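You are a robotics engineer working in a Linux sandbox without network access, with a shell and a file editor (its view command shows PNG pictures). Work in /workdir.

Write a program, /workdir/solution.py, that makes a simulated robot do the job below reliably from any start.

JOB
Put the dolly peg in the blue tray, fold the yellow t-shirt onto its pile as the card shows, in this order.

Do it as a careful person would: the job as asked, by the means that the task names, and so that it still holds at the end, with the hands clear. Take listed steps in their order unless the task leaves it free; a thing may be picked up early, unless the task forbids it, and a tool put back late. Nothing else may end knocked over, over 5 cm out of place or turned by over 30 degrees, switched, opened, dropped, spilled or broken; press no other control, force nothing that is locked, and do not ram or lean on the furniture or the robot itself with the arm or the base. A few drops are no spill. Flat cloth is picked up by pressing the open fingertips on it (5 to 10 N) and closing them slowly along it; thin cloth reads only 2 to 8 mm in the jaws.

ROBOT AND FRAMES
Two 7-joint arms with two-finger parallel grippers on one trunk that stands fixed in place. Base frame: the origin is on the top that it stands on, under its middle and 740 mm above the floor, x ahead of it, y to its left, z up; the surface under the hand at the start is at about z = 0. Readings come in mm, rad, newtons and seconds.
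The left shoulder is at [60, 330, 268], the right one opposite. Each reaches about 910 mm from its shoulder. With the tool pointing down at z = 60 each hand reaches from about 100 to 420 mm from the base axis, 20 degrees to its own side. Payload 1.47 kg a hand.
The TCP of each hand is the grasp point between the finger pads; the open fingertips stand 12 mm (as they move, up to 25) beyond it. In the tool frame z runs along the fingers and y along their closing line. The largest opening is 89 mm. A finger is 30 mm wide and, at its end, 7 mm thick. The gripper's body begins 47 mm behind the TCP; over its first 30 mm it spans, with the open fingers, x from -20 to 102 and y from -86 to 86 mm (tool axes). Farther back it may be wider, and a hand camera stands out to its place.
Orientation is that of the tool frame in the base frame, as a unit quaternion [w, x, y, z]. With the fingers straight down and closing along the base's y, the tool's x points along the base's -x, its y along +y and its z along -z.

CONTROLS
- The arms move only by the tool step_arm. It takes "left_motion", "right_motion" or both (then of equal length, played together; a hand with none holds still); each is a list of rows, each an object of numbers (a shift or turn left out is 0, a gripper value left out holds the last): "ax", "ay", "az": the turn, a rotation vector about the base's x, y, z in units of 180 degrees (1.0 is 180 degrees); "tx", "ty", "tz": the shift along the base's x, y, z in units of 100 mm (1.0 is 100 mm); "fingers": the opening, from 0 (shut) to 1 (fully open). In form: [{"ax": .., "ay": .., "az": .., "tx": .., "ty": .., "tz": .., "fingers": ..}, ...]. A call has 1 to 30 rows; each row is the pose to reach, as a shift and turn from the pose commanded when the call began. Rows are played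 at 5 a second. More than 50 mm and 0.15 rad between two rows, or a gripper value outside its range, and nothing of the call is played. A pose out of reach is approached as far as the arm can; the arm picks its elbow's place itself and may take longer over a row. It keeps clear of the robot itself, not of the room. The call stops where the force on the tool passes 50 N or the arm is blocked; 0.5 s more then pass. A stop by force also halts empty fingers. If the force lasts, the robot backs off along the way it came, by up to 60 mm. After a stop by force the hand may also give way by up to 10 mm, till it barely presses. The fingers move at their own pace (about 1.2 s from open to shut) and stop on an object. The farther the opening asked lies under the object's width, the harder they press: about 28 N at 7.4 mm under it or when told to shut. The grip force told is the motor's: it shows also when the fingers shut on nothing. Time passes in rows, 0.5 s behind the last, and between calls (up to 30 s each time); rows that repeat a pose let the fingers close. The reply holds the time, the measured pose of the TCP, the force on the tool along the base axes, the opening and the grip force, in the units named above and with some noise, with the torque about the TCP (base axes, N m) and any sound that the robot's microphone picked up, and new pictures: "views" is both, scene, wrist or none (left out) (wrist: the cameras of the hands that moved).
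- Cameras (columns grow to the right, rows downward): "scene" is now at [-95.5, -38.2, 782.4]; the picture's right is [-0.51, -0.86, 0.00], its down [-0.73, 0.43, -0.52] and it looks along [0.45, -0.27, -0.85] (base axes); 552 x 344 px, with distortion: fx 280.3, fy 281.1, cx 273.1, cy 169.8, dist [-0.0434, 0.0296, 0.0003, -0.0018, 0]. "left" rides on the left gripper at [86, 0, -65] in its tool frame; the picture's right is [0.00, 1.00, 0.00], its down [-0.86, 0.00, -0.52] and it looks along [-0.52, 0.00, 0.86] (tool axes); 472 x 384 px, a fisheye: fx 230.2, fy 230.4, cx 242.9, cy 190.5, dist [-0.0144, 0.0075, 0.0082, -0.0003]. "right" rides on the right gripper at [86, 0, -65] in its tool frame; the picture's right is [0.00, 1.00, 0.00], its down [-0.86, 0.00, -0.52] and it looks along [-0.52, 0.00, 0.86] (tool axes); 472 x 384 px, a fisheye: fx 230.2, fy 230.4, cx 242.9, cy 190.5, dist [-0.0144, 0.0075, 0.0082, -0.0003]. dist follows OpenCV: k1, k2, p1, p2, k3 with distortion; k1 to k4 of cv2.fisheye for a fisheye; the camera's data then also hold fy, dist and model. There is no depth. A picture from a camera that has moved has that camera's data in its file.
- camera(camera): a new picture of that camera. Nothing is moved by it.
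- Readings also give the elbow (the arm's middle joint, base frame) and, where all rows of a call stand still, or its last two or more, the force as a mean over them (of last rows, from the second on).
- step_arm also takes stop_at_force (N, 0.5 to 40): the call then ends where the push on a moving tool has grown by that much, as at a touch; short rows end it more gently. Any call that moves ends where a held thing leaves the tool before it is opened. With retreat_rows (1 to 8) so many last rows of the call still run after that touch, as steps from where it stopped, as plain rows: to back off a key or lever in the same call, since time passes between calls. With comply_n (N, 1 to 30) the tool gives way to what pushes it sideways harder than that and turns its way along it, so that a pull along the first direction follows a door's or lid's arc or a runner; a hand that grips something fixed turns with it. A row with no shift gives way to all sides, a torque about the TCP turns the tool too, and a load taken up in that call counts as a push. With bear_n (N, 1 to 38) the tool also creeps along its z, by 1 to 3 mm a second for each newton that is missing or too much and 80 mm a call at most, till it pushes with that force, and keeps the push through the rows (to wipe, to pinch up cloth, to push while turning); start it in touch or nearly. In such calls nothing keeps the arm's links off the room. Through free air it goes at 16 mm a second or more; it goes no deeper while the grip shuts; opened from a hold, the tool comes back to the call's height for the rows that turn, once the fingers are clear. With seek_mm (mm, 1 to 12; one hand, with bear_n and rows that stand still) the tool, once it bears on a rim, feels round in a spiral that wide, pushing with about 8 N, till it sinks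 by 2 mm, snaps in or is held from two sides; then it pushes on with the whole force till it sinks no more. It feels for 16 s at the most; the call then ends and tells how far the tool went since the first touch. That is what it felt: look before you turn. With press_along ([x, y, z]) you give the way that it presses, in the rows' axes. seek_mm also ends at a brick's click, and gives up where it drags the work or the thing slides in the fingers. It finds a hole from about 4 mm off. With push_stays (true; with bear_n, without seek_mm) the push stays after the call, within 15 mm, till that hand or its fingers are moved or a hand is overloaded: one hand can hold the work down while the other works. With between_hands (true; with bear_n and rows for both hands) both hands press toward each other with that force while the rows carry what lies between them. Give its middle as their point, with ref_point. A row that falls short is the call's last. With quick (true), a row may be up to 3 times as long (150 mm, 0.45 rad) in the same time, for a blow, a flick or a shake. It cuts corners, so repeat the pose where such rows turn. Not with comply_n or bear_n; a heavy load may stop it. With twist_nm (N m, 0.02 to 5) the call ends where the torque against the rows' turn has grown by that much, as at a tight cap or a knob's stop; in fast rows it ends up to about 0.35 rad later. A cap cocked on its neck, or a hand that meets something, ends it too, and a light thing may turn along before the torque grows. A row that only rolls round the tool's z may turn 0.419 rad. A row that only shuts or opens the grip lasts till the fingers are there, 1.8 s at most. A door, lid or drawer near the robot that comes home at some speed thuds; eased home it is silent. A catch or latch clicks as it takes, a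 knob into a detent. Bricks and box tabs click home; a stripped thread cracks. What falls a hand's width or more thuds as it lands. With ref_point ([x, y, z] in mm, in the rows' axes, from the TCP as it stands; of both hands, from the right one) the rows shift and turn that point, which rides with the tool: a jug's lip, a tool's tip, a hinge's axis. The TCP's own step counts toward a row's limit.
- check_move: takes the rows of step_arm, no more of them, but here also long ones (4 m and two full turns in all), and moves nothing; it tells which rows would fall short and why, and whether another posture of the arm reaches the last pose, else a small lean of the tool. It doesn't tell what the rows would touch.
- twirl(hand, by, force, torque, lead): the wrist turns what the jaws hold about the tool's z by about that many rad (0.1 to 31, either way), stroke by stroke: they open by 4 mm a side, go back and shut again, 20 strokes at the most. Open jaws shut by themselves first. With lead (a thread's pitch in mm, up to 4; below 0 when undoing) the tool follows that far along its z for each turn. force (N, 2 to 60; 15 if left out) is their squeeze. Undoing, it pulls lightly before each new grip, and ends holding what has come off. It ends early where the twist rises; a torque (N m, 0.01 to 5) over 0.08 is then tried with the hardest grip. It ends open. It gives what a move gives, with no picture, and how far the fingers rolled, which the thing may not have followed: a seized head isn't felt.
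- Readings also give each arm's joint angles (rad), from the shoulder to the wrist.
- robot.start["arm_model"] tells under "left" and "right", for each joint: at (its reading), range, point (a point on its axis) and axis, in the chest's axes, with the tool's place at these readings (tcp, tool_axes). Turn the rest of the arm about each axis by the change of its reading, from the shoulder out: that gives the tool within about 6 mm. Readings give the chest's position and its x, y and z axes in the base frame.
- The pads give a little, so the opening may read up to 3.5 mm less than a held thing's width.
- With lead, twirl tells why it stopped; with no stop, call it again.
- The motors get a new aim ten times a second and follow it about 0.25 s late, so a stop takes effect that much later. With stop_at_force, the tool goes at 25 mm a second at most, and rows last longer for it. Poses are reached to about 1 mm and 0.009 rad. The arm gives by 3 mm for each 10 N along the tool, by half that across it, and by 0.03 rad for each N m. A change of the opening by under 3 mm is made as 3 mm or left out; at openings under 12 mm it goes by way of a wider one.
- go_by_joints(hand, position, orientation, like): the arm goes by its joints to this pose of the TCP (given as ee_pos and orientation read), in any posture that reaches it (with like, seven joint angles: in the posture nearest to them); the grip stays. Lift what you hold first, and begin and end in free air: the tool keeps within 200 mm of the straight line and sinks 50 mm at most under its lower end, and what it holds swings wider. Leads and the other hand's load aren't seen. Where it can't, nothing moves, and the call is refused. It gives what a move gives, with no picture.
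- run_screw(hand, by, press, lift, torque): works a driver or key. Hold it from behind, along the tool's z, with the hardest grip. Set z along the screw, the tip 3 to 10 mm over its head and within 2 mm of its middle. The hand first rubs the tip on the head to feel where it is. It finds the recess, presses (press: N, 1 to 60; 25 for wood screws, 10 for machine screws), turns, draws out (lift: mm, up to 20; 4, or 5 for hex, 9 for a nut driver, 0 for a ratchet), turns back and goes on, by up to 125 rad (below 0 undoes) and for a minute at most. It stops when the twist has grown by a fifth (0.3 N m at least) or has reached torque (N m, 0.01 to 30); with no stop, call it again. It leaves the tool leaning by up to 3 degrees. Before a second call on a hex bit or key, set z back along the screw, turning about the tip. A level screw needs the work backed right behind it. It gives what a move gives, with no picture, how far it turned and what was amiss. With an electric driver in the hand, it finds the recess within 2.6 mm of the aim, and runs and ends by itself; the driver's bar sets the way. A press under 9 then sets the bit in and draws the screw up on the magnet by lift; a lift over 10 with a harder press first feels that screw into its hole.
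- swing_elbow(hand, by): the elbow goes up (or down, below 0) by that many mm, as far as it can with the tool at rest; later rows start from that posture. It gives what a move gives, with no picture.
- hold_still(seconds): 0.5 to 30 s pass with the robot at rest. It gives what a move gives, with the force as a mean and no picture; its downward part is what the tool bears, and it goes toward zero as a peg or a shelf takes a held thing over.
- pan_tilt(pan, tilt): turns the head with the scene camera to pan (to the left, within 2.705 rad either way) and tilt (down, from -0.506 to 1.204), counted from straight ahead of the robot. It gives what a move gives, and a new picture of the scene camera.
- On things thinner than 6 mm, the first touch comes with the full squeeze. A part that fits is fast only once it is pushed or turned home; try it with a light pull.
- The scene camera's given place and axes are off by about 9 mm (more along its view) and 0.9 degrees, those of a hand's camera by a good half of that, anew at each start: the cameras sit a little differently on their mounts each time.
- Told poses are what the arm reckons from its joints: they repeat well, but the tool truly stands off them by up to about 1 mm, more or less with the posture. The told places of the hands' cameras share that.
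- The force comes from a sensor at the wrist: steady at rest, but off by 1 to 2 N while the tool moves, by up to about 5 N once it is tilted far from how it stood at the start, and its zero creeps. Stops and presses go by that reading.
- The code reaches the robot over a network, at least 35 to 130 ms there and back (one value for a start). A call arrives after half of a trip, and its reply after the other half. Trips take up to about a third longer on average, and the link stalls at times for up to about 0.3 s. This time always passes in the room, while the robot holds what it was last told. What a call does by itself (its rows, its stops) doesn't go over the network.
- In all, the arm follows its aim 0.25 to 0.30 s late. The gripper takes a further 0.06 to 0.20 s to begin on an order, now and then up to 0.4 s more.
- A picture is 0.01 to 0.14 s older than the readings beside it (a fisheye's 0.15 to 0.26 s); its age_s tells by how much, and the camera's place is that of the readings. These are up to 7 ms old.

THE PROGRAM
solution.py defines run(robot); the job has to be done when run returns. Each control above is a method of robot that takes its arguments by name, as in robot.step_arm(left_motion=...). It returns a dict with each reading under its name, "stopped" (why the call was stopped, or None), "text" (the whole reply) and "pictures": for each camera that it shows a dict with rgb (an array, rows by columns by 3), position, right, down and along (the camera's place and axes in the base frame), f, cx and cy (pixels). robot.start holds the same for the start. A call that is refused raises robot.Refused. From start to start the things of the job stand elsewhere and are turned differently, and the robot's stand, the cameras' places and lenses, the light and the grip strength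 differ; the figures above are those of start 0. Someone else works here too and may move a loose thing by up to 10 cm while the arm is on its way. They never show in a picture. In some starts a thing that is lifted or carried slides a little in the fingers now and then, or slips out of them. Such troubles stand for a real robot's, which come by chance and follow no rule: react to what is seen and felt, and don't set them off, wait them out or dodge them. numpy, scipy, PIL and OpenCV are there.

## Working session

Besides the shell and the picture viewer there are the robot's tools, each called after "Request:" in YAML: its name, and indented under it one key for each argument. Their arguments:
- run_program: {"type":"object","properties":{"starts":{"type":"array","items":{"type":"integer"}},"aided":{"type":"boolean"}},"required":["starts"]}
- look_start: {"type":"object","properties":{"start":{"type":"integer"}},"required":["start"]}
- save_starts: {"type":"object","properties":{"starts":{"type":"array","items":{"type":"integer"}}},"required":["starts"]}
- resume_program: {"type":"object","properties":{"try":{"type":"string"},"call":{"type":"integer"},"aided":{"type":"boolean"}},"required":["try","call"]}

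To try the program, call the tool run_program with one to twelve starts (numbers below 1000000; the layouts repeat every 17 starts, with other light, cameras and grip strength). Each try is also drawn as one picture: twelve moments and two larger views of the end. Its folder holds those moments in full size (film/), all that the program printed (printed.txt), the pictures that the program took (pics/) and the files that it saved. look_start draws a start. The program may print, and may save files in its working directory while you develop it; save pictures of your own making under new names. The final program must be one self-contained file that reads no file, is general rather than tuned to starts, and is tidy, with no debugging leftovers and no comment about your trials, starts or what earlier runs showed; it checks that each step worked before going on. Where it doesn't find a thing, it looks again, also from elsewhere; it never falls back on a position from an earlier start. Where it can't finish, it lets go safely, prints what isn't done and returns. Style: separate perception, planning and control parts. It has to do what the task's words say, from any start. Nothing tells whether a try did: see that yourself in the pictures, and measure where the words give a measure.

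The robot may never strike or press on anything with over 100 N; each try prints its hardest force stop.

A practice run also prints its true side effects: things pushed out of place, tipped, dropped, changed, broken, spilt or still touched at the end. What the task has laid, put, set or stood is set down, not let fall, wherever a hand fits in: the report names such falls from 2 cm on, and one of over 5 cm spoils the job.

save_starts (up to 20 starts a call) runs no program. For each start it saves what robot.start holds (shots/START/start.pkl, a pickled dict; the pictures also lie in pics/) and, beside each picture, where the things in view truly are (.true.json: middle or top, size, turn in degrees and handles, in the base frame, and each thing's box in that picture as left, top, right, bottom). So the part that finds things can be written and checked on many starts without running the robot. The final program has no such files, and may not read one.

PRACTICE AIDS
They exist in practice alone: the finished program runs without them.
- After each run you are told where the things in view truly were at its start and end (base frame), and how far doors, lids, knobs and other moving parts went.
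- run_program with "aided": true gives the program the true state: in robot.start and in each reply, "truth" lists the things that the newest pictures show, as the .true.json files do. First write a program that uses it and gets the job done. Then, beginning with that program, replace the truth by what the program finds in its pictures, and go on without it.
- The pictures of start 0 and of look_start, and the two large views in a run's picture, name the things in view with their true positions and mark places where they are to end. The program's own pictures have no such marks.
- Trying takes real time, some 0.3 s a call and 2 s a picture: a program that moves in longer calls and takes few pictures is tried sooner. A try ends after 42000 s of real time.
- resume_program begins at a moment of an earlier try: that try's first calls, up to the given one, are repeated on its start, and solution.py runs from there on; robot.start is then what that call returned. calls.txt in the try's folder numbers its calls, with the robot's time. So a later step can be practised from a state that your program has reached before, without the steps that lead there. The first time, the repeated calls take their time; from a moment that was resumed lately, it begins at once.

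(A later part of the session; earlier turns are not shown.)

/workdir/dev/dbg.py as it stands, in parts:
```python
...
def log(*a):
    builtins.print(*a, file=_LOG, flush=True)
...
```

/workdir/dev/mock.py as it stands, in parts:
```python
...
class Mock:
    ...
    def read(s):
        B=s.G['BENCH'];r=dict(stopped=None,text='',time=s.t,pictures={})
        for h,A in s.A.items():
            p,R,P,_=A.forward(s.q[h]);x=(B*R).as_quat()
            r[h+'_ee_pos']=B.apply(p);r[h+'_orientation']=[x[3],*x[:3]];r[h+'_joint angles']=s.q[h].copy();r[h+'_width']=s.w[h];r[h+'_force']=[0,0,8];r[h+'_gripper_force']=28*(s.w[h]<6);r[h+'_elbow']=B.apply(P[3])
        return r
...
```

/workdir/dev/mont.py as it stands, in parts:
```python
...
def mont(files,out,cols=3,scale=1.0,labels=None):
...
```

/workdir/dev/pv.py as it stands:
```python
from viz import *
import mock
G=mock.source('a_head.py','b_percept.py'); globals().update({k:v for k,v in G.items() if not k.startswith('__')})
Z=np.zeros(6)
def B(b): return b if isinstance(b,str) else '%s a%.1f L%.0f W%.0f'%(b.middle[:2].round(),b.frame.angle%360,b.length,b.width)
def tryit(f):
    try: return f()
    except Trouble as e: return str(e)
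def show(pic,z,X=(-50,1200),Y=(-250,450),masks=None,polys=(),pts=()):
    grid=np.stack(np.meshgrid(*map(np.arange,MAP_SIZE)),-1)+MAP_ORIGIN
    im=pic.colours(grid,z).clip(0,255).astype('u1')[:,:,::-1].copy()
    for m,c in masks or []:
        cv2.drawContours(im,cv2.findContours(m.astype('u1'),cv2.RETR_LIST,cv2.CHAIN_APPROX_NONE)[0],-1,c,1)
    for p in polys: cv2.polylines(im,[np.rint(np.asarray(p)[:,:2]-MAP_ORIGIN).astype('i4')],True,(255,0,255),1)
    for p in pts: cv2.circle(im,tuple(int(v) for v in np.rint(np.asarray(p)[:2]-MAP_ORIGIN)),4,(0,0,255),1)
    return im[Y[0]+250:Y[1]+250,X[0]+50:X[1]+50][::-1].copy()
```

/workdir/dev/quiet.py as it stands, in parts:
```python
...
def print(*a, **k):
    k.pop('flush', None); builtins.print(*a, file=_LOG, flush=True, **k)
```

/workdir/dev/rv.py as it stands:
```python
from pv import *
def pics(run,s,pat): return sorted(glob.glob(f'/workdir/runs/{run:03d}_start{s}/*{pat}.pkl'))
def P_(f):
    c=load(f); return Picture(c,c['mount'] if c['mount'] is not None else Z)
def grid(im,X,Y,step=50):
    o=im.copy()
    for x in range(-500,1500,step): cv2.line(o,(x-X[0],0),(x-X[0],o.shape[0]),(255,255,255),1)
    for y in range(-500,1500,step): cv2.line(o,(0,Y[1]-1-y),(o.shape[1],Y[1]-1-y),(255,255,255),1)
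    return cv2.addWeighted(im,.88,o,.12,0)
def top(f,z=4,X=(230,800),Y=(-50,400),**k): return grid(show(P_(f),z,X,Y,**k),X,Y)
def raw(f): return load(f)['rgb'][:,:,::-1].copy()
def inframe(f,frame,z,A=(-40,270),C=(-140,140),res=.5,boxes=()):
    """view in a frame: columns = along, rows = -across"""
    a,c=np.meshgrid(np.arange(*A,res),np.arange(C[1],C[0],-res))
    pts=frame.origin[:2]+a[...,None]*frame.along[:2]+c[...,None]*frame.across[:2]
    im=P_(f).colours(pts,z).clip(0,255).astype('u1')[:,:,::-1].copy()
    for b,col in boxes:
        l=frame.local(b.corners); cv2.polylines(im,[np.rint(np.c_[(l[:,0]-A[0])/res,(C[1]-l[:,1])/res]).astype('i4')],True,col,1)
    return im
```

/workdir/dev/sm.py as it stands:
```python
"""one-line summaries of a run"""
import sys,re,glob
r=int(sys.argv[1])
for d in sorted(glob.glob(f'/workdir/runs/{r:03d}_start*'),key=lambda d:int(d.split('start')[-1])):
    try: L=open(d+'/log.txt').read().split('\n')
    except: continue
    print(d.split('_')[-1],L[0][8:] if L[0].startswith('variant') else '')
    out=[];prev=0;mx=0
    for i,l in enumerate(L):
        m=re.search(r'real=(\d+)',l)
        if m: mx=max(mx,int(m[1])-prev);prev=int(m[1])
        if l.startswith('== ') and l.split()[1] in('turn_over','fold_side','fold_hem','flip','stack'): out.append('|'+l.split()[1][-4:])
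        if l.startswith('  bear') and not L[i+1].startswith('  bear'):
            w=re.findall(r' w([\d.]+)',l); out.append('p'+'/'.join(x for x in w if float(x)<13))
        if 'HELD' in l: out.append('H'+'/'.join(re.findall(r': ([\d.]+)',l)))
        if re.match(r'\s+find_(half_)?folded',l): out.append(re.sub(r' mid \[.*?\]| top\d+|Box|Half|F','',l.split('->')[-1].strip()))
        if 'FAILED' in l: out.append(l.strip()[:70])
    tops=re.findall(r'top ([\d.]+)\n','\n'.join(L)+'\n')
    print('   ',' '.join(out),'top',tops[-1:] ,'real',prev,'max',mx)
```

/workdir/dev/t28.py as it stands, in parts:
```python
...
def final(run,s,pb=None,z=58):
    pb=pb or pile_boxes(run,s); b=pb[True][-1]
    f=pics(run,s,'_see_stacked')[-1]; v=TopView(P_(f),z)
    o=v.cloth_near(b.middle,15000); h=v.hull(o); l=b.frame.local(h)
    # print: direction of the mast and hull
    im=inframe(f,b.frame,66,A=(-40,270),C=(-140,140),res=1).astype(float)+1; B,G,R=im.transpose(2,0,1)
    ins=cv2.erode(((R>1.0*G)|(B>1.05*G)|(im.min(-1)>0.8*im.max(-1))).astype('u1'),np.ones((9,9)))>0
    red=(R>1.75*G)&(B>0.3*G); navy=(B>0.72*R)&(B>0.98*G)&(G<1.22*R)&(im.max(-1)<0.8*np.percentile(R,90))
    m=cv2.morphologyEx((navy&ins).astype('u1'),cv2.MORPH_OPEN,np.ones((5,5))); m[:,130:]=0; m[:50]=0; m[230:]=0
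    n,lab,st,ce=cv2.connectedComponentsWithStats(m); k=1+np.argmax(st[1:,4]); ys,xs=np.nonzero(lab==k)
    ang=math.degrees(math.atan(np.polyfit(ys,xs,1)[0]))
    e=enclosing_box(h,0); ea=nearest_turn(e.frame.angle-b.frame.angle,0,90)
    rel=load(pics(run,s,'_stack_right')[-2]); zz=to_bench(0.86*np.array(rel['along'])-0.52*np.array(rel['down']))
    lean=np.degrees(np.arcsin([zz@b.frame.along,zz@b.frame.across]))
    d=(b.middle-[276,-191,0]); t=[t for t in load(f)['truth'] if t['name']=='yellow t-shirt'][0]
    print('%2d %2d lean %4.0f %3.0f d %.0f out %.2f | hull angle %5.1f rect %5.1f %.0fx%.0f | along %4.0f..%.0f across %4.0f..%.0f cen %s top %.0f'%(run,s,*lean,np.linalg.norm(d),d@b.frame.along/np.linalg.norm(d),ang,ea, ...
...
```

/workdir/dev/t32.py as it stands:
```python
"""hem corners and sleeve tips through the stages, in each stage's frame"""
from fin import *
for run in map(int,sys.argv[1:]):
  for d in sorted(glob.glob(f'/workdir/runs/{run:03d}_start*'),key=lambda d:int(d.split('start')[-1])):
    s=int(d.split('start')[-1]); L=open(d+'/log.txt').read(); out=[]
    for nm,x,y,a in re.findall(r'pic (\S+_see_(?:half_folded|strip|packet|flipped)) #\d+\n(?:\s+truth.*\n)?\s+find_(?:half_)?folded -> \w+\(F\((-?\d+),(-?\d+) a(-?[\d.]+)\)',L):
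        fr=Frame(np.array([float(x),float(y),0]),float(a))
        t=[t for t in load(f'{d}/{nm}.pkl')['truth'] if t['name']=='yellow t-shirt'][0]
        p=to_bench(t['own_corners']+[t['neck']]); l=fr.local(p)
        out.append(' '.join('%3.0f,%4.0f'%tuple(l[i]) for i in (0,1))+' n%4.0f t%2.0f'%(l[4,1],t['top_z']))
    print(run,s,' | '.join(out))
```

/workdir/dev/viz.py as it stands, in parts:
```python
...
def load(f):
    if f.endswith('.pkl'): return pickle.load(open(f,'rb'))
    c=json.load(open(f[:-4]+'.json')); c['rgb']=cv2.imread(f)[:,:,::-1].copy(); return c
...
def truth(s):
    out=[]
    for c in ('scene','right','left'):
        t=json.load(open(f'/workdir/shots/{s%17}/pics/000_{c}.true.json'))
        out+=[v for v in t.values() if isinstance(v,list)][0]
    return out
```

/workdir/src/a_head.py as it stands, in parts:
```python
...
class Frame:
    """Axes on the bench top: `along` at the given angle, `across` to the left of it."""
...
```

```bash
cd /workdir/dev; export PYTHONPATH=.:$PYTHONPATH; python sm.py 30; python t28.py 30; python t32.py 30; sed -n '/== turn_over/,$p' ../runs/030_start55/log.txt | cut -c1-200; python fin.py 30 50 51 52 54 56 58 59 60 65 74 78 >/dev/null
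```

```text
start50 0 {} layout 16
    |over p H3.2/3.7 ((274,81 a-14.8) corner [ -6. 227.] tip [322. 335.]) |side p H2.3/2.1 ((298,167 a-12.9) L439 W167) flank 85 |_hem p p H4.8/3.7 ((377,145 a-14.7) L218 W182) flank 92 |flip p p H7.6/6.9 ((604,323 a252.8) L230 W181) flank 91 |tack p p H6.4 top ['84.0'] real 4716 max 119
start51 0 {} layout 0
    |over p H3.5/4.1 ((263,79 a-14.7) corner [-12. 227.] tip [321. 337.]) |side p H2.9/1.7 ((281,162 a-11.6) L439 W167) flank 87 |_hem p p H4.9/3.5 ((382,132 a-13.3) L216 W185) flank 94 |flip p p H7.5/6.7 ((617,317 a246.5) L232 W189) flank 94 |tack p p H7.5 top ['79.0'] real 4751 max 113
start52 0 {} layout 1
    |over p p H3.6/3.6 ((333,87 a-15.9) corner [ -6. 233.] tip [325. 337.]) |side p H2.3/1.6 ((351,172 a-13.7) L445 W168) flank 86 |_hem p p H6.4/3.6 ((385,169 a-16.9) L218 W186) flank 93 |flip p p H7.2/7.5 ((602,324 a256.6) L230 W179) flank 90 |tack p p H7.2 top ['85.0'] real 4876 max 103
start54 0 {} layout 3
    |over p H3.7/4.1 ((262,70 a-13.1) corner [ -4. 232.] tip [323. 335.]) |side p H2.2/1.9 ((278,162 a-12.5) L447 W159) flank 81 |_hem p p H4.1/4.8 ((379,137 a-13.9) L217 W173) flank 87 |flip p p H7.0/6.7 ((604,320 a252.3) L234 W174) flank 89 |tack p p H7.0 top ['77.0'] real 4418 max 116
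start55 1 {} layout 4
    |over p H2.9/4.4 ((296,65 a-12.7) corner [303. 365.] tip [313. 323.]) |side ((296,65 a-12.7) corner [304. 366.] tip [314. 323.]) |side ((296,65 a-12.7) corner [307. 369.] tip [314. 323.]) |side top ['39.0'] real 1086 max 62
start56 2 {} layout 5
    |over p H3.6/4.5 ((286,75 a-13.8) corner [ -3. 241.] tip [335. 337.]) |side p H2.4/2.1 ((304,160 a-11.5) L445 W158) flank 81 |_hem p p H3.9/3.9 ((378,138 a-12.0) L225 W175) flank 88 |flip p p H7.5/8.1 ((601,280 a258.4) L229 W178) flank 89 |tack p p H7.2 top ['79.0'] real 5082 max 113
start58 0 {} layout 7
    |over p p H4.1/3.5 ((261,84 a-15.8) corner [ -5. 232.] tip [328. 338.]) |side p H2.4/1.6 ((281,168 a-13.2) L445 W168) flank 87 |_hem p p H5.9/3.2 ((378,142 a-15.5) L218 W187) flank 94 |flip p p H8.9/6.5 ((608,264 a250.8) L230 W190) flank 96 |tack p p H6.8 top ['81.0'] real 4839 max 100
start59 3 {} layout 8
    |over p p H3.5/3.5 ((275,82 a-15.2) corner [ -5. 231.] tip [325. 338.]) |side p H2.9/2.6 ((301,170 a-13.8) L441 W165) flank 86 |_hem p p H4.8/3.5 ((378,149 a-16.8) L219 W178) flank 89 |flip p p H9.0/8.0 ((609,264 a250.7) L224 W187) flank 95 |tack p p H6.7 top ['77.0'] real 5051 max 135
start60 0 {} layout 9
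    |over p H3.7/4.0 ((280,76 a-14.3) corner [ -8. 234.] tip [326. 339.]) |side p H2.8/1.6 ((297,165 a-12.7) L444 W167) flank 87 |_hem p p H5.3/4.0 ((379,140 a-12.8) L221 W184) flank 93 |flip p p H9.3/6.8 ((619,324 a244.1) L228 W186) flank 95 |tack p p H6.8 top ['76.0'] real 5067 max 125
start65 0 {} layout 14
    |over p p H4.1/3.7 ((276,80 a-15.1) corner [ -7. 229.] tip [325. 337.]) |side p H2.2/2.2 ((298,166 a-12.9) L441 W166) flank 86 |_hem p p H5.9/3.7 ((381,145 a-15.5) L217 W184) flank 92 |flip p p H7.8/7.0 ((601,322 a251.8) L225 W184) flank 93 |tack p p H6.7 top ['76.0'] real 4993 max 119
start74 3 {} layout 6
    |over p p H3.6/4.0 ((298,89 a-16.1) corner [ -4. 234.] tip [321. 339.]) |side p H2.4/1.6 ((325,172 a-14.1) L442 W162) flank 82 |_hem p p H5.2/4.4 ((381,158 a-15.4) L219 W178) flank 90 |flip p p H6.8/8.0 ((610,266 a254.5) L225 W175) flank 89 |tack p p H7.6 top ['76.0'] real 4779 max 104
start78 1 {} layout 10
    |over p p H4.2/3.4 ((310,79 a-14.7) corner [-10. 230.] tip [321. 338.]) |side p H2.7/1.5 ((328,165 a-12.3) L441 W167) flank 86 |_hem p p H4.9/4.2 ((387,149 a-12.7) L217 W178) flank 90 |flip p p H8.4/6.8 ((627,315 a239.8) L229 W177) flank 85 |tack p p H7.2 top ['78.0'] real 5185 max 131
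30 50 lean  -19  22 d 778 out -0.51 | hull angle  -7.9 rect  -6.7 225x194 | along   -1..234 across  -99..95 cen [114.   1.] top 84
30 51 lean  -13  -4 d 696 out -0.82 | hull angle  -6.0 rect  -2.3 224x199 | along    0..228 across  -92..108 cen [115.   8.] top 79
30 52 lean  -14   6 d 711 out -0.60 | hull angle  -5.4 rect  -5.4 226x201 | along   -0..232 across -105..97 cen [118.  -0.] top 85
30 54 lean  -12   7 d 711 out -0.52 | hull angle  -6.8 rect  -6.2 224x196 | along   -4..228 across  -96..99 cen [113.   2.] top 77
/workdir/runs/030_start55 IndexError('list index out of range')
30 56 lean   -6  19 d 734 out -0.18 | hull angle  -2.3 rect   1.7 239x197 | along   -7..232 across -101..97 cen [113.   1.] top 79
30 58 lean   -2  16 d 716 out -0.04 | hull angle  -3.0 rect   0.7 227x209 | along    5..233 across -102..107 cen [119.   0.] top 81
30 59 lean   -7   3 d 667 out -0.37 | hull angle  -8.7 rect  -4.4 225x206 | along   -2..230 across -103..102 cen [115.   0.] top 77
30 60 lean  -17   4 d 729 out -0.74 | hull angle  -4.8 rect  -4.3 224x200 | along    0..231 across  -96..105 cen [115.   7.] top 76
30 65 lean  -20  16 d 765 out -0.59 | hull angle  -1.1 rect   0.5 228x200 | along    5..233 across  -97..102 cen [120.   0.] top 76
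30 74 lean    2  22 d 750 out 0.10 | hull angle  -0.3 rect  -1.9 225x191 | along    2..230 across  -97..94 cen [116.   1.] top 76
30 78 lean  -22   3 d 758 out -0.83 | hull angle  -9.6 rect  -9.0 222x194 | along   -7..231 across  -99..103 cen [111.   6.] top 78
30 50   6,  73  -5, 223 n  89 t22 |   6, -14  -2,  19 n   4 t41 | 212, -13 212,  46 n  19 t38 | 206,  33 187, -61 n -22 t43
30 51  10,  78 -13, 224 n  84 t27 |   7, -25  -3,  16 n  -8 t34 | 211, -16 214,  44 n   9 t41 | 216,  59 192, -62 n -20 t36
30 52  -0,  69  -7, 230 n  87 t24 |   6, -23   4,  20 n  -1 t30 | 206, -10 213,  42 n  17 t45 | 203,  46 191, -62 n -20 t42
30 54   5,  83  -5, 231 n  85 t25 |   9,  -0   2,  11 n   3 t33 | 208,  -0 217,  44 n  18 t41 | 201,  52 195, -55 n -22 t38
30 55   5,  90  45, 252 n  81 t39 |   5,  90  45, 252 n  81 t39 |   5,  90  45, 252 n  81 t39
30 56   4,  86  -0, 239 n  83 t24 |   2,  -8   6,   0 n  -2 t33 | 205,  -5 204,  20 n  -2 t39 | 205,  36 184, -37 n  -2 t35
30 58   7,  78  -6, 227 n  88 t27 |   5, -13   3,  22 n  -0 t31 | 214, -17 215,  42 n  18 t39 | 201,  56 194, -61 n -21 t37
30 59  10,  84  -5, 227 n  89 t27 |   7,  -4  -0,  16 n   4 t29 | 211,  -4 214,  48 n  18 t39 | 208,  50 189, -58 n -27 t36
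30 60   6,  90  -9, 231 n  89 t23 |   8,   1   2,  15 n  -0 t33 | 204,   1 218,  41 n  11 t42 | 211,  49 195, -53 n -20 t36
30 65   6,  79  -7, 225 n  90 t23 |   6,  -9  -1,  20 n   4 t34 | 210,  -7 212,  46 n  20 t40 | 201,  46 189, -63 n -20 t36
30 74   6,  72  -6, 230 n  87 t22 |   2, -13  -6,  15 n   1 t39 | 208, -13 215,  31 n  14 t39 | 203,  38 188, -56 n -10 t41
30 78   9,  81 -10, 229 n  89 t22 |  10,  -5   0,  14 n   0 t33 | 219,  -6 212,  33 n  11 t39 | 213,  35 197, -49 n -15 t36
== turn_over F(501,316 a-90.1) {'length': 449, 'span': 518, 'shoulder': 426}
    plan_workspace -> F(309,176 a-15.0)
  jump #57 t=73.8 real=187 l [200 480 250] F[0 0 0] w88.8 q7=-0.48 eY284 | r [583 -92 118] F[0 0 0] w88.8 q7=-1.08 eY-204
  jump #58 t=76.0 real=192 l [607 296 119] F[-1  1  1] w88.8 q7=-0.03 eY287 | r [583 -92 118] F[0 0 0] w88.8 q7=-1.08 eY-204
    pic 15_turn_over #60
      truth [[666, 315, 2], [334, 315, 2], [247, -31, 3], [752, -31, 3], [500, -120, 2]] top 8.0
    cloth_shift -> 0.0
  step #61 t=78.6 real=204 l [608 296  15] F[-1  0  2] w50.1 q7=-0.04 eY288 | r [583 -92  10] F[0 0 0] w29.6 q7=-0.96 eY-174
  bear #62 t=79.9 real=235 l [608 296   5] F[-1  1  4] w50.1 q7=-0.04 eY288 | r [583 -92   5] F[-3  0 11] w30.0 q7=-0.96 eY-172
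       torque l [-11.   1.  -2.] tilt 0.4 z 5.1 r [10.  8. -4.] tilt 0.0 z 4.7
  step #63 t=81.5 real=293 l [608 294   6] F[-1 -1  5] w39.6 q7=-0.04 eY289 | r [584 -91   5] F[0 0 8] w25.6 q7=-0.96 eY-172
  step #64 t=82.7 real=343 l [608 294   7] F[-2 -1  6] w30.4 q7=-0.04 eY288 | r [584 -91   5] F[0 0 7] w20.4 q7=-0.96 eY-172
  step #65 t=83.8 real=389 l [608 293   7] F[-2 -1  5] w21.2 q7=-0.04 eY287 | r [584 -91   5] F[0 0 8] w17.6 q7=-0.96 eY-172
  step #66 t=85.0 real=438 l [608 293   7] F[-2 -2  5] w12.3 q7=-0.04 eY287 | r [584 -91   5] F[2 0 6] w12.0 q7=-0.95 eY-172
  step #67 t=86.2 real=492 l [609 293   7] F[-3 -1  7] w6.0 q7=-0.03 eY287 | r [585 -91   5] F[2 1 8] w4.4 q7=-0.96 eY-172
  step #68 t=87.6 real=546 l [605 298  26] F[-2 -2  1] w2.9 q7=-0.04 eY289 | r [580 -93  26] F[ 2  2 -1] w4.4 q7=-0.99 eY-181
    HELD turn_over {'left': 2.9, 'right': 4.4}
  step #69 t=89.1 real=590 l [532 321 140] F[-2 -1 -1] w2.9 q7=0.05 eY294 | r [568 -62 142] F[1 1 0] w4.4 q7=-1.19 eY-216
  step #70 t=91.3 real=652 l [489 356 237] F[0 0 0] w2.9 q7=0.18 eY302 | r [602   3 235] F[ 0  0 -1] w4.4 q7=-1.35 eY-204
  step #71 t=93.0 real=692 l [470 407 308] F[0 0 0] w2.9 q7=0.39 eY313 | r [680 102 305] F[ 0  0 -1] w4.0 q7=-1.54 eY-143
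  step #72 t=94.5 real=728 l [444 448 341] F[0 0 0] w2.3 q7=0.62 eY321 | r [738 221 339] F[ 0  1 -1] w4.0 q7=-1.74 eY-85
  step #73 t=96.7 real=780 l [411 476 336] F[ 0 -1  0] w2.3 q7=0.91 eY331 | r [777 365 341] F[-1  1  0] w4.0 q7=-1.97 eY-29
  step #74 t=99.0 real=831 l [389 400 231] F[ 0 -1  0] w2.3 q7=1.06 eY298 | r [758 299 231] F[-1  1 -1] w4.0 q7=-2.04 eY-28
  step #75 t=100.7 real=875 l [362 297 141] F[ 1 -1  0] w2.3 q7=1.24 eY274 | r [729 194 140] F[ 0  1 -1] w4.0 q7=-2.13 eY-84
  step #76 t=102.1 real=913 l [333 190  58] F[ 1 -1  0] w2.3 q7=1.44 eY242 | r [701  83  61] F[-1  2  0] w4.0 q7=-2.29 eY-125
  step #77 t=103.5 real=950 l [311 109  11] F[ 1 -1  0] w2.3 q7=1.60 eY214 | r [677  -5  10] F[0 1 0] w4.0 q7=-2.56 eY-151
  step #78 t=104.8 real=979 l [312 110  10] F[0 0 0] w29.6 q7=1.61 eY214 | r [676  -9  11] F[0 0 0] w30.0 q7=-2.56 eY-151
  step #79 t=106.0 real=1001 l [312 109  12] F[0 0 0] w29.6 q7=1.61 eY214 | r [672 -19  14] F[-1  0  0] w30.0 q7=-2.59 eY-155
  step #80 t=107.4 real=1020 l [311 110  91] F[0 0 0] w29.6 q7=1.62 eY228 | r [674 -12  92] F[0 0 0] w30.0 q7=-2.56 eY-169
  jump #81 t=110.6 real=1026 l [200 480 250] F[0 0 0] w29.6 q7=-0.47 eY284 | r [675 -12  92] F[0 0 0] w30.0 q7=-2.56 eY-169
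== see_half_folded Box(F(309,176 a-15.0) mid [525. 118.] L449 W171 top6)
  jump #82 t=114.0 real=1034 l [200 480 250] F[0 0 0] w29.6 q7=-0.47 eY285 | r [557 236 290] F[0 0 0] w30.0 q7=-0.31 eY-123
  step #83 t=115.8 real=1038 l [200 480 250] F[0 0 0] w29.6 q7=-0.47 eY285 | r [557 236 290] F[0 0 0] w88.8 q7=-0.31 eY-123
    pic 16_see_half_folded #85
      truth [[320, 152, 14], [395, 301, 2], [681, 305, 1], [632, 157, 20], [723, 52, 4]] top 39.0
    find_half_folded -> Half(F(296,65 a-12.7) corner [303. 365.] tip [313. 323.])
== fold_side Half(F(296,65 a-12.7) corner [303. 365.] tip [313. 323.])
  jump #86 t=119.7 real=1047 l [200 480 250] F[0 0 0] w29.6 q7=-0.47 eY285 | r [667 307 111] F[0 0 0] w88.8 q7=1.11 eY-18
    TROUBLE Declined('a move was refused (it found no way there; nothing moved)')
  jump #87 t=120.9 real=1049 l [200 480 250] F[0 0 0] w29.6 q7=-0.47 eY285 | r [667 307 111] F[0 0 0] w88.8 q7=1.11 eY-19
  jump #88 t=121.8 real=1052 l [200 480 250] F[0 0 0] w29.6 q7=-0.47 eY285 | r [667 307 111] F[0 0 0] w88.8 q7=1.11 eY-19
== see_half_folded Box(F(309,176 a-15.0) mid [525. 118.] L449 W171 top6)
  jump #89 t=124.2 real=1056 l [200 480 250] F[0 0 0] w29.6 q7=-0.47 eY285 | r [557 236 291] F[0 0 0] w88.8 q7=-0.32 eY-121
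    pic 17_see_half_folded #91
      truth [[320, 152, 14], [395, 301, 2], [681, 305, 1], [632, 157, 20], [723, 52, 4]] top 39.0
    find_half_folded -> Half(F(296,65 a-12.7) corner [304. 366.] tip [314. 323.])
== fold_side Half(F(296,65 a-12.7) corner [304. 366.] tip [314. 323.])
  jump #92 t=128.1 real=1066 l [200 480 250] F[0 0 0] w29.6 q7=-0.47 eY285 | r [668 306 112] F[0 0 0] w88.8 q7=1.12 eY-19
    TROUBLE Declined('a move was refused (it found no way there; nothing moved)')
  jump #93 t=129.3 real=1068 l [200 480 250] F[0 0 0] w29.6 q7=-0.47 eY285 | r [668 306 112] F[0 0 0] w88.8 q7=1.11 eY-19
  jump #94 t=130.1 real=1070 l [200 480 250] F[0 0 0] w29.6 q7=-0.47 eY285 | r [668 306 112] F[0 0 0] w88.8 q7=1.11 eY-19
== see_half_folded Box(F(309,176 a-15.0) mid [525. 118.] L449 W171 top6)
  jump #95 t=132.7 real=1074 l [200 480 250] F[0 0 0] w29.6 q7=-0.47 eY285 | r [557 235 290] F[0 0 0] w88.8 q7=-0.32 eY-123
    pic 18_see_half_folded #97
      truth [[320, 152, 14], [395, 301, 2], [681, 305, 1], [632, 157, 20], [723, 52, 4]] top 39.0
    find_half_folded -> Half(F(296,65 a-12.7) corner [307. 369.] tip [314. 323.])
== fold_side Half(F(296,65 a-12.7) corner [307. 369.] tip [314. 323.])
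  jump #98 t=136.6 real=1083 l [200 480 250] F[0 0 0] w29.6 q7=-0.47 eY285 | r [667 307 111] F[0 0 0] w88.8 q7=1.12 eY-19
    TROUBLE Declined('a move was refused (it found no way there; nothing moved)')
  jump #99 t=137.8 real=1086 l [200 480 250] F[0 0 0] w29.6 q7=-0.47 eY285 | r [667 307 111] F[0 0 0] w88.8 q7=1.12 eY-19
```

View /workdir/dev/m1.png

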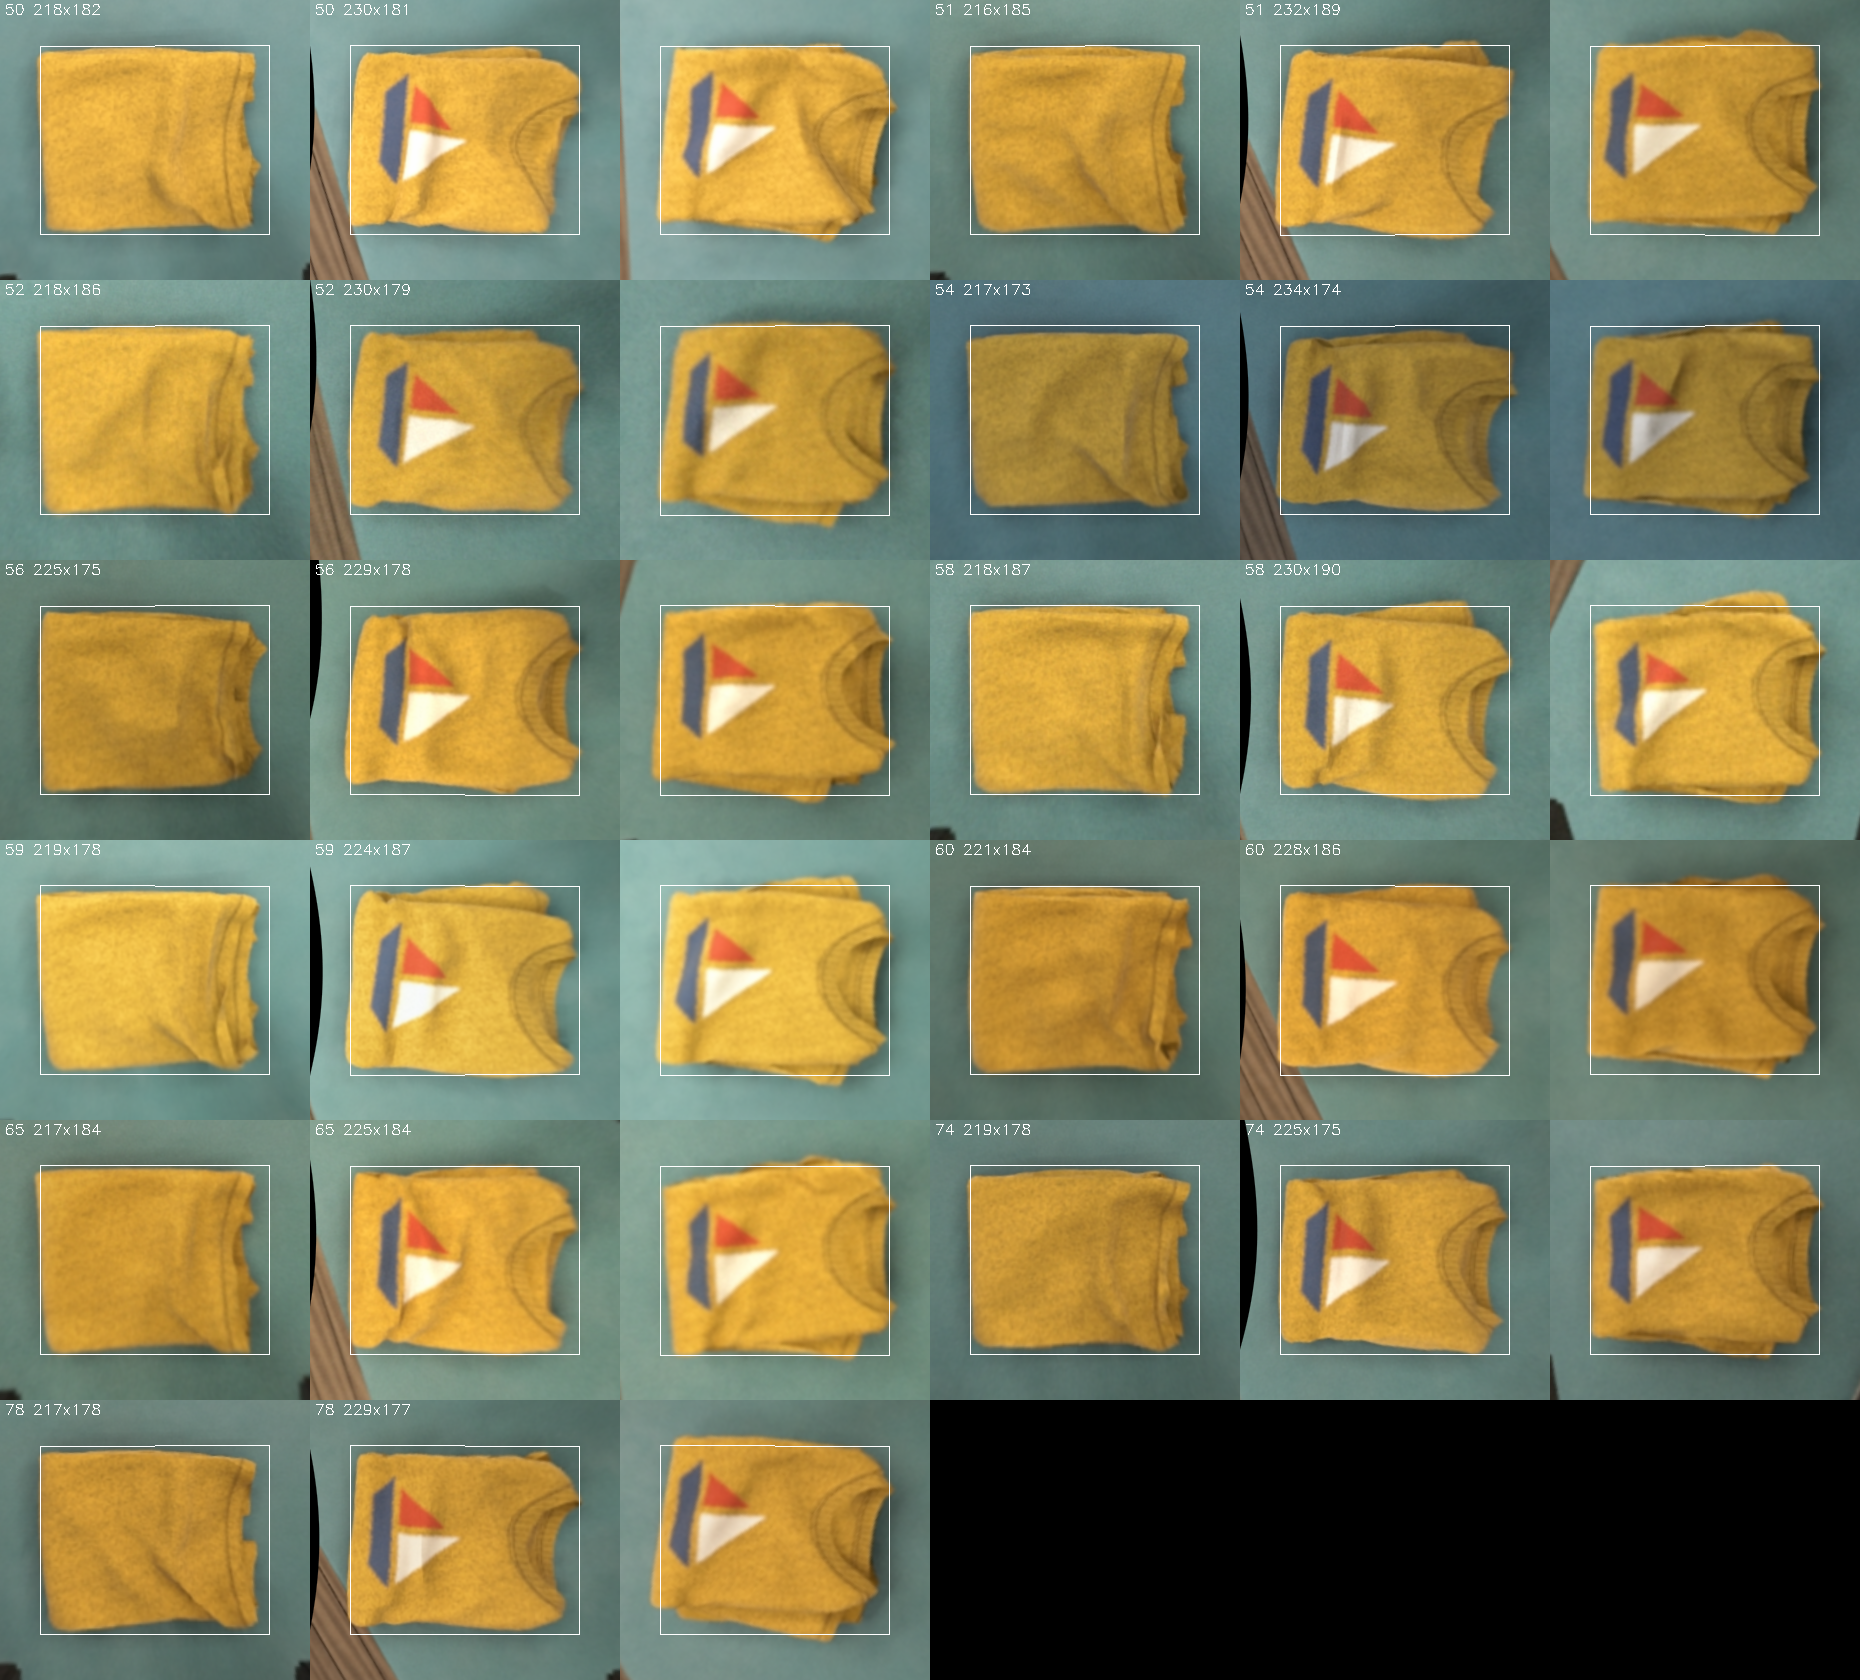

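```bash
cd /workdir/dev; export PYTHONPATH=.:$PYTHONPATH; cat > t33.py <<'E'
"""after A"""
from rv import *
import re
ims=[];lab=[]
for a in sys.argv[1:]:
    run,s=map(int,a.split(':'))
    L=open(f'/workdir/runs/{run:03d}_start{s}/log.txt').read()
    nm,x,y,a=re.findall(r'pic (\S+_see_half_folded) #\d+\n(?:\s+truth.*\n)?\s+find_\w+ -> \w+\(F\((-?\d+),(-?\d+) a(-?[\d.]+)\)',L)[0]
    fr=Frame(np.array([float(x),float(y),0]),float(a))
    ims.append(inframe(f'/workdir/runs/{run:03d}_start{s}/{nm}.pkl',fr,5,A=(-25,460),C=(-20,360),res=1));lab.append('%d %s'%(s,re.findall(r"HELD turn_over .*?([\d.]+),.*?([\d.]+)",L)[0]))
mont(ims,'m2.png',4,1,lab)
E
python t33.py 30:55 30:50 30:51 30:54 30:60 29:57 29:42 29:47
```

```text
(no output)
```

View /workdir/dev/m2.png

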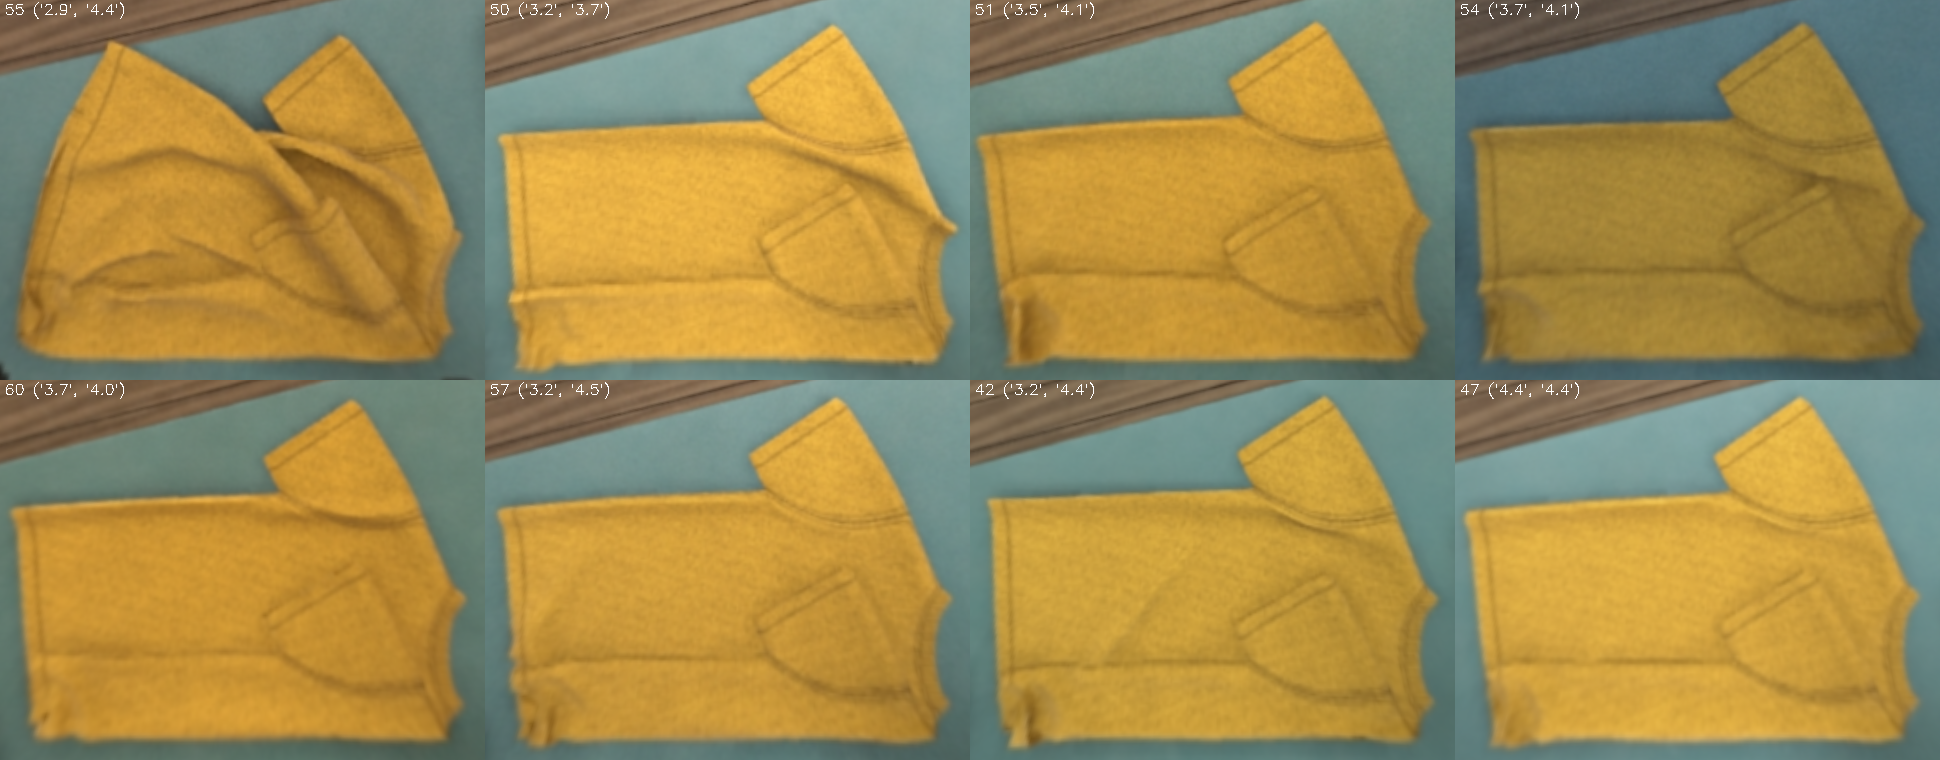

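```bash
cd /workdir/dev; export PYTHONPATH=.:$PYTHONPATH; python - <<'E'
from rv import *
import re
f=pics(30,59,'_see_stacked')[-1]
for t in load(f)['truth']:
    if 't-shirt' in t['name']: print(t)
for run in range(20,31):
  out=[]
  for d in sorted(glob.glob(f'/workdir/runs/{run:03d}_start*')):
    try: L=open(d+'/log.txt').read()
    except: continue
    if '== turn_over' not in L: continue
    seg=L[L.index('== turn_over'):]; seg=seg[:seg.index('== see_half')] if '== see_half' in seg else seg
    rows=[(int(z),float(w)) for z,w in re.findall(r'step #.*? l \[\s*\d+\s+\d+\s+(\d+)\].*? w([\d.]+)',seg)]
    lifts=[w for z,w in rows if 22<z<30 and w<9]
    car=[w for z,w in rows if z>100 and w<9]
    c=re.findall(r'corner \[\s*(-?\d+)\.\s+(-?\d+)',L)
    out.append('%s:%s>%s%s'%(d.split('start')[-1],'/'.join(map(str,lifts)),min(car) if car else '', '' if c and abs(int(c[0][0]))<25 else ' BAD'))
  print(run,' '.join(out))
E
```

```text
{'name': 'yellow t-shirt', 'centre': [692.0, -562.0, 53.0], 'corners': [[560.0, -550.0, 51.0], [669.0, -696.0, 54.0], [812.0, -555.0, 52.0], [702.0, -435.0, 62.0]], 'top_z': 77.0, 'own_corners': [[666.0, -687.0, 43.0], [569.0, -582.0, 46.0], [733.0, -607.0, 50.0], [620.0, -529.0, 60.0]], 'lies_open': 0.28, 'neck': [605.0, -640.0, 43.0]}
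{'name': 'folded yellow t-shirt', 'centre': [682.0, -572.0, 31.0], 'size': [189.0, 229.0, 21.0], 'yaw': 137.0, 'tilt': 0, 'foot_top_z': [21.0, 42.0]}
{'name': 'folded yellow t-shirt', 'centre': [685.0, -573.0, 10.0], 'size': [189.0, 229.0, 21.0], 'yaw': 134.0, 'tilt': 0, 'foot_top_z': [-2.0, 22.0]}
20 0:5.2/6.8/6.4>4.0 1:4.0/4.4/6.8/6.4>3.6 10:4.1/4.4/7.1/7.1>3.7 12:4.8/7.2>4.1 13:7.0/7.0/7.0/6.6>4.3 2:3.6/5.3/7.3/6.9>3.6 3:4.3>3.5 4:5.1/4.0/7.2>3.5 5:4.2/4.9/7.6/7.2>4.2 6:4.4/4.8/6.3/5.2>3.7 7:5.9>4.5 9:6.5>4.0
21 11:>3.6 12:>4.1 14:>4.0 15:>3.2 16:>2.8 3:>3.5 4:5.1>4.8 5:>3.4 6:>3.7 7:> BAD 8:>5.0 9:>3.2
22 
23 
24 0:4.0> BAD 16:> BAD
25 0:>4.0 1:4.0>3.6 14:>4.8 16:4.4>4.0 2:>4.0 4:>3.5
26 0:>4.0 10:>4.1 13:>4.3 14:4.8>4.4 16:3.6>3.2 2:5.0>4.0 4:4.0>3.5 5:4.9>4.6 6:4.1>3.7 7:>3.9 8:>3.6 9:>4.0
27 17:>4.0 18:4.0>3.6 19:>3.9 20:3.6>3.2 23:3.7>3.2 24:>4.0 26:>3.5 27:>3.5 28:3.9>3.6 29:>4.1 30:>4.0 32:4.0>4.0
28 21:4.4>4.1 22:4.1>3.7 25:>4.3 31:3.6>3.6 33:5.5>3.5 34:>4.1 35:4.9>4.3 36:4.3>3.6 37:4.0>3.6 40:3.9>3.6 41:>3.9 44:3.6>3.6
29 38:3.5>3.2 39:5.6>4.8 42:>3.2 43:>3.7 45:4.1>4.1 46:>4.0 47:>4.0 48:3.5>3.5 49:>4.4 53:4.0>4.0 57:3.2>3.2 61:4.7>4.4
30 50:3.2>3.2 51:>3.5 52:3.6>2.9 54:3.7>3.3 55:2.9>2.3 BAD 56:>3.3 58:>4.1 59:3.5>3.2 60:>3.1 65:4.1>3.7 74:>3.6 78:4.2>3.4
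```

```bash
cd /workdir/dev; export PYTHONPATH=.:$PYTHONPATH; python t28.py 29 30 2>/dev/null > r.txt; python - <<'E'
import re,numpy as np
R=[]
for l in open('r.txt'):
    m=re.match(r'(\d+) (\d+) lean\s+(-?\d+)\s+(-?\d+).*hull angle\s+(-?[\d.]+) rect\s+(-?[\d.]+).*along\s+(-?\d+)\.\.(\d+) across\s+(-?\d+)\.\.(\d+) cen \[\s*(-?\d+)\.\s+(-?\d+)',l)
    if m and int(m[2]) not in (43,47,48,57,61): R.append(list(map(float,m.groups())))
R=np.array(R); A=np.c_[np.ones(len(R)),R[:,2],R[:,3]]
for n,y in (('print',R[:,4]),('rect',R[:,5]),('along',(R[:,6]+R[:,7])/2-114.5),('rear',R[:,6]),('across',(R[:,8]+R[:,9])/2),('cen across',R[:,11])):
    c=np.linalg.lstsq(A,y,rcond=None)[0]; print(n,c.round(2),'res',(y-A@c).std().round(1),'raw',y.mean().round(1),y.std().round(1), 'by run',[y[R[:,0]==r].mean().round(1) for r in (29,30)])
E
```

```text
print [-2.19  0.2   0.12] res 3.4 raw -3.1 3.8 by run [np.float64(-0.0), np.float64(-5.1)]
rect [-1.18  0.21  0.11] res 2.6 raw -2.4 3.1 by run [np.float64(-0.7), np.float64(-3.4)]
along [-0.25 -0.02  0.14] res 2.6 raw 1.4 2.8 by run [np.float64(2.7), np.float64(0.6)]
rear [0.22 0.07 0.11] res 3.8 raw 0.7 4.0 by run [np.float64(3.0), np.float64(-0.8)]
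across [-0.39 -0.14 -0.09] res 2.8 raw 0.1 3.1 by run [np.float64(-1.2), np.float64(1.0)]
cen across [ 0.21 -0.2  -0.13] res 2.6 raw 0.9 3.2 by run [np.float64(-1.3), np.float64(2.4)]
```

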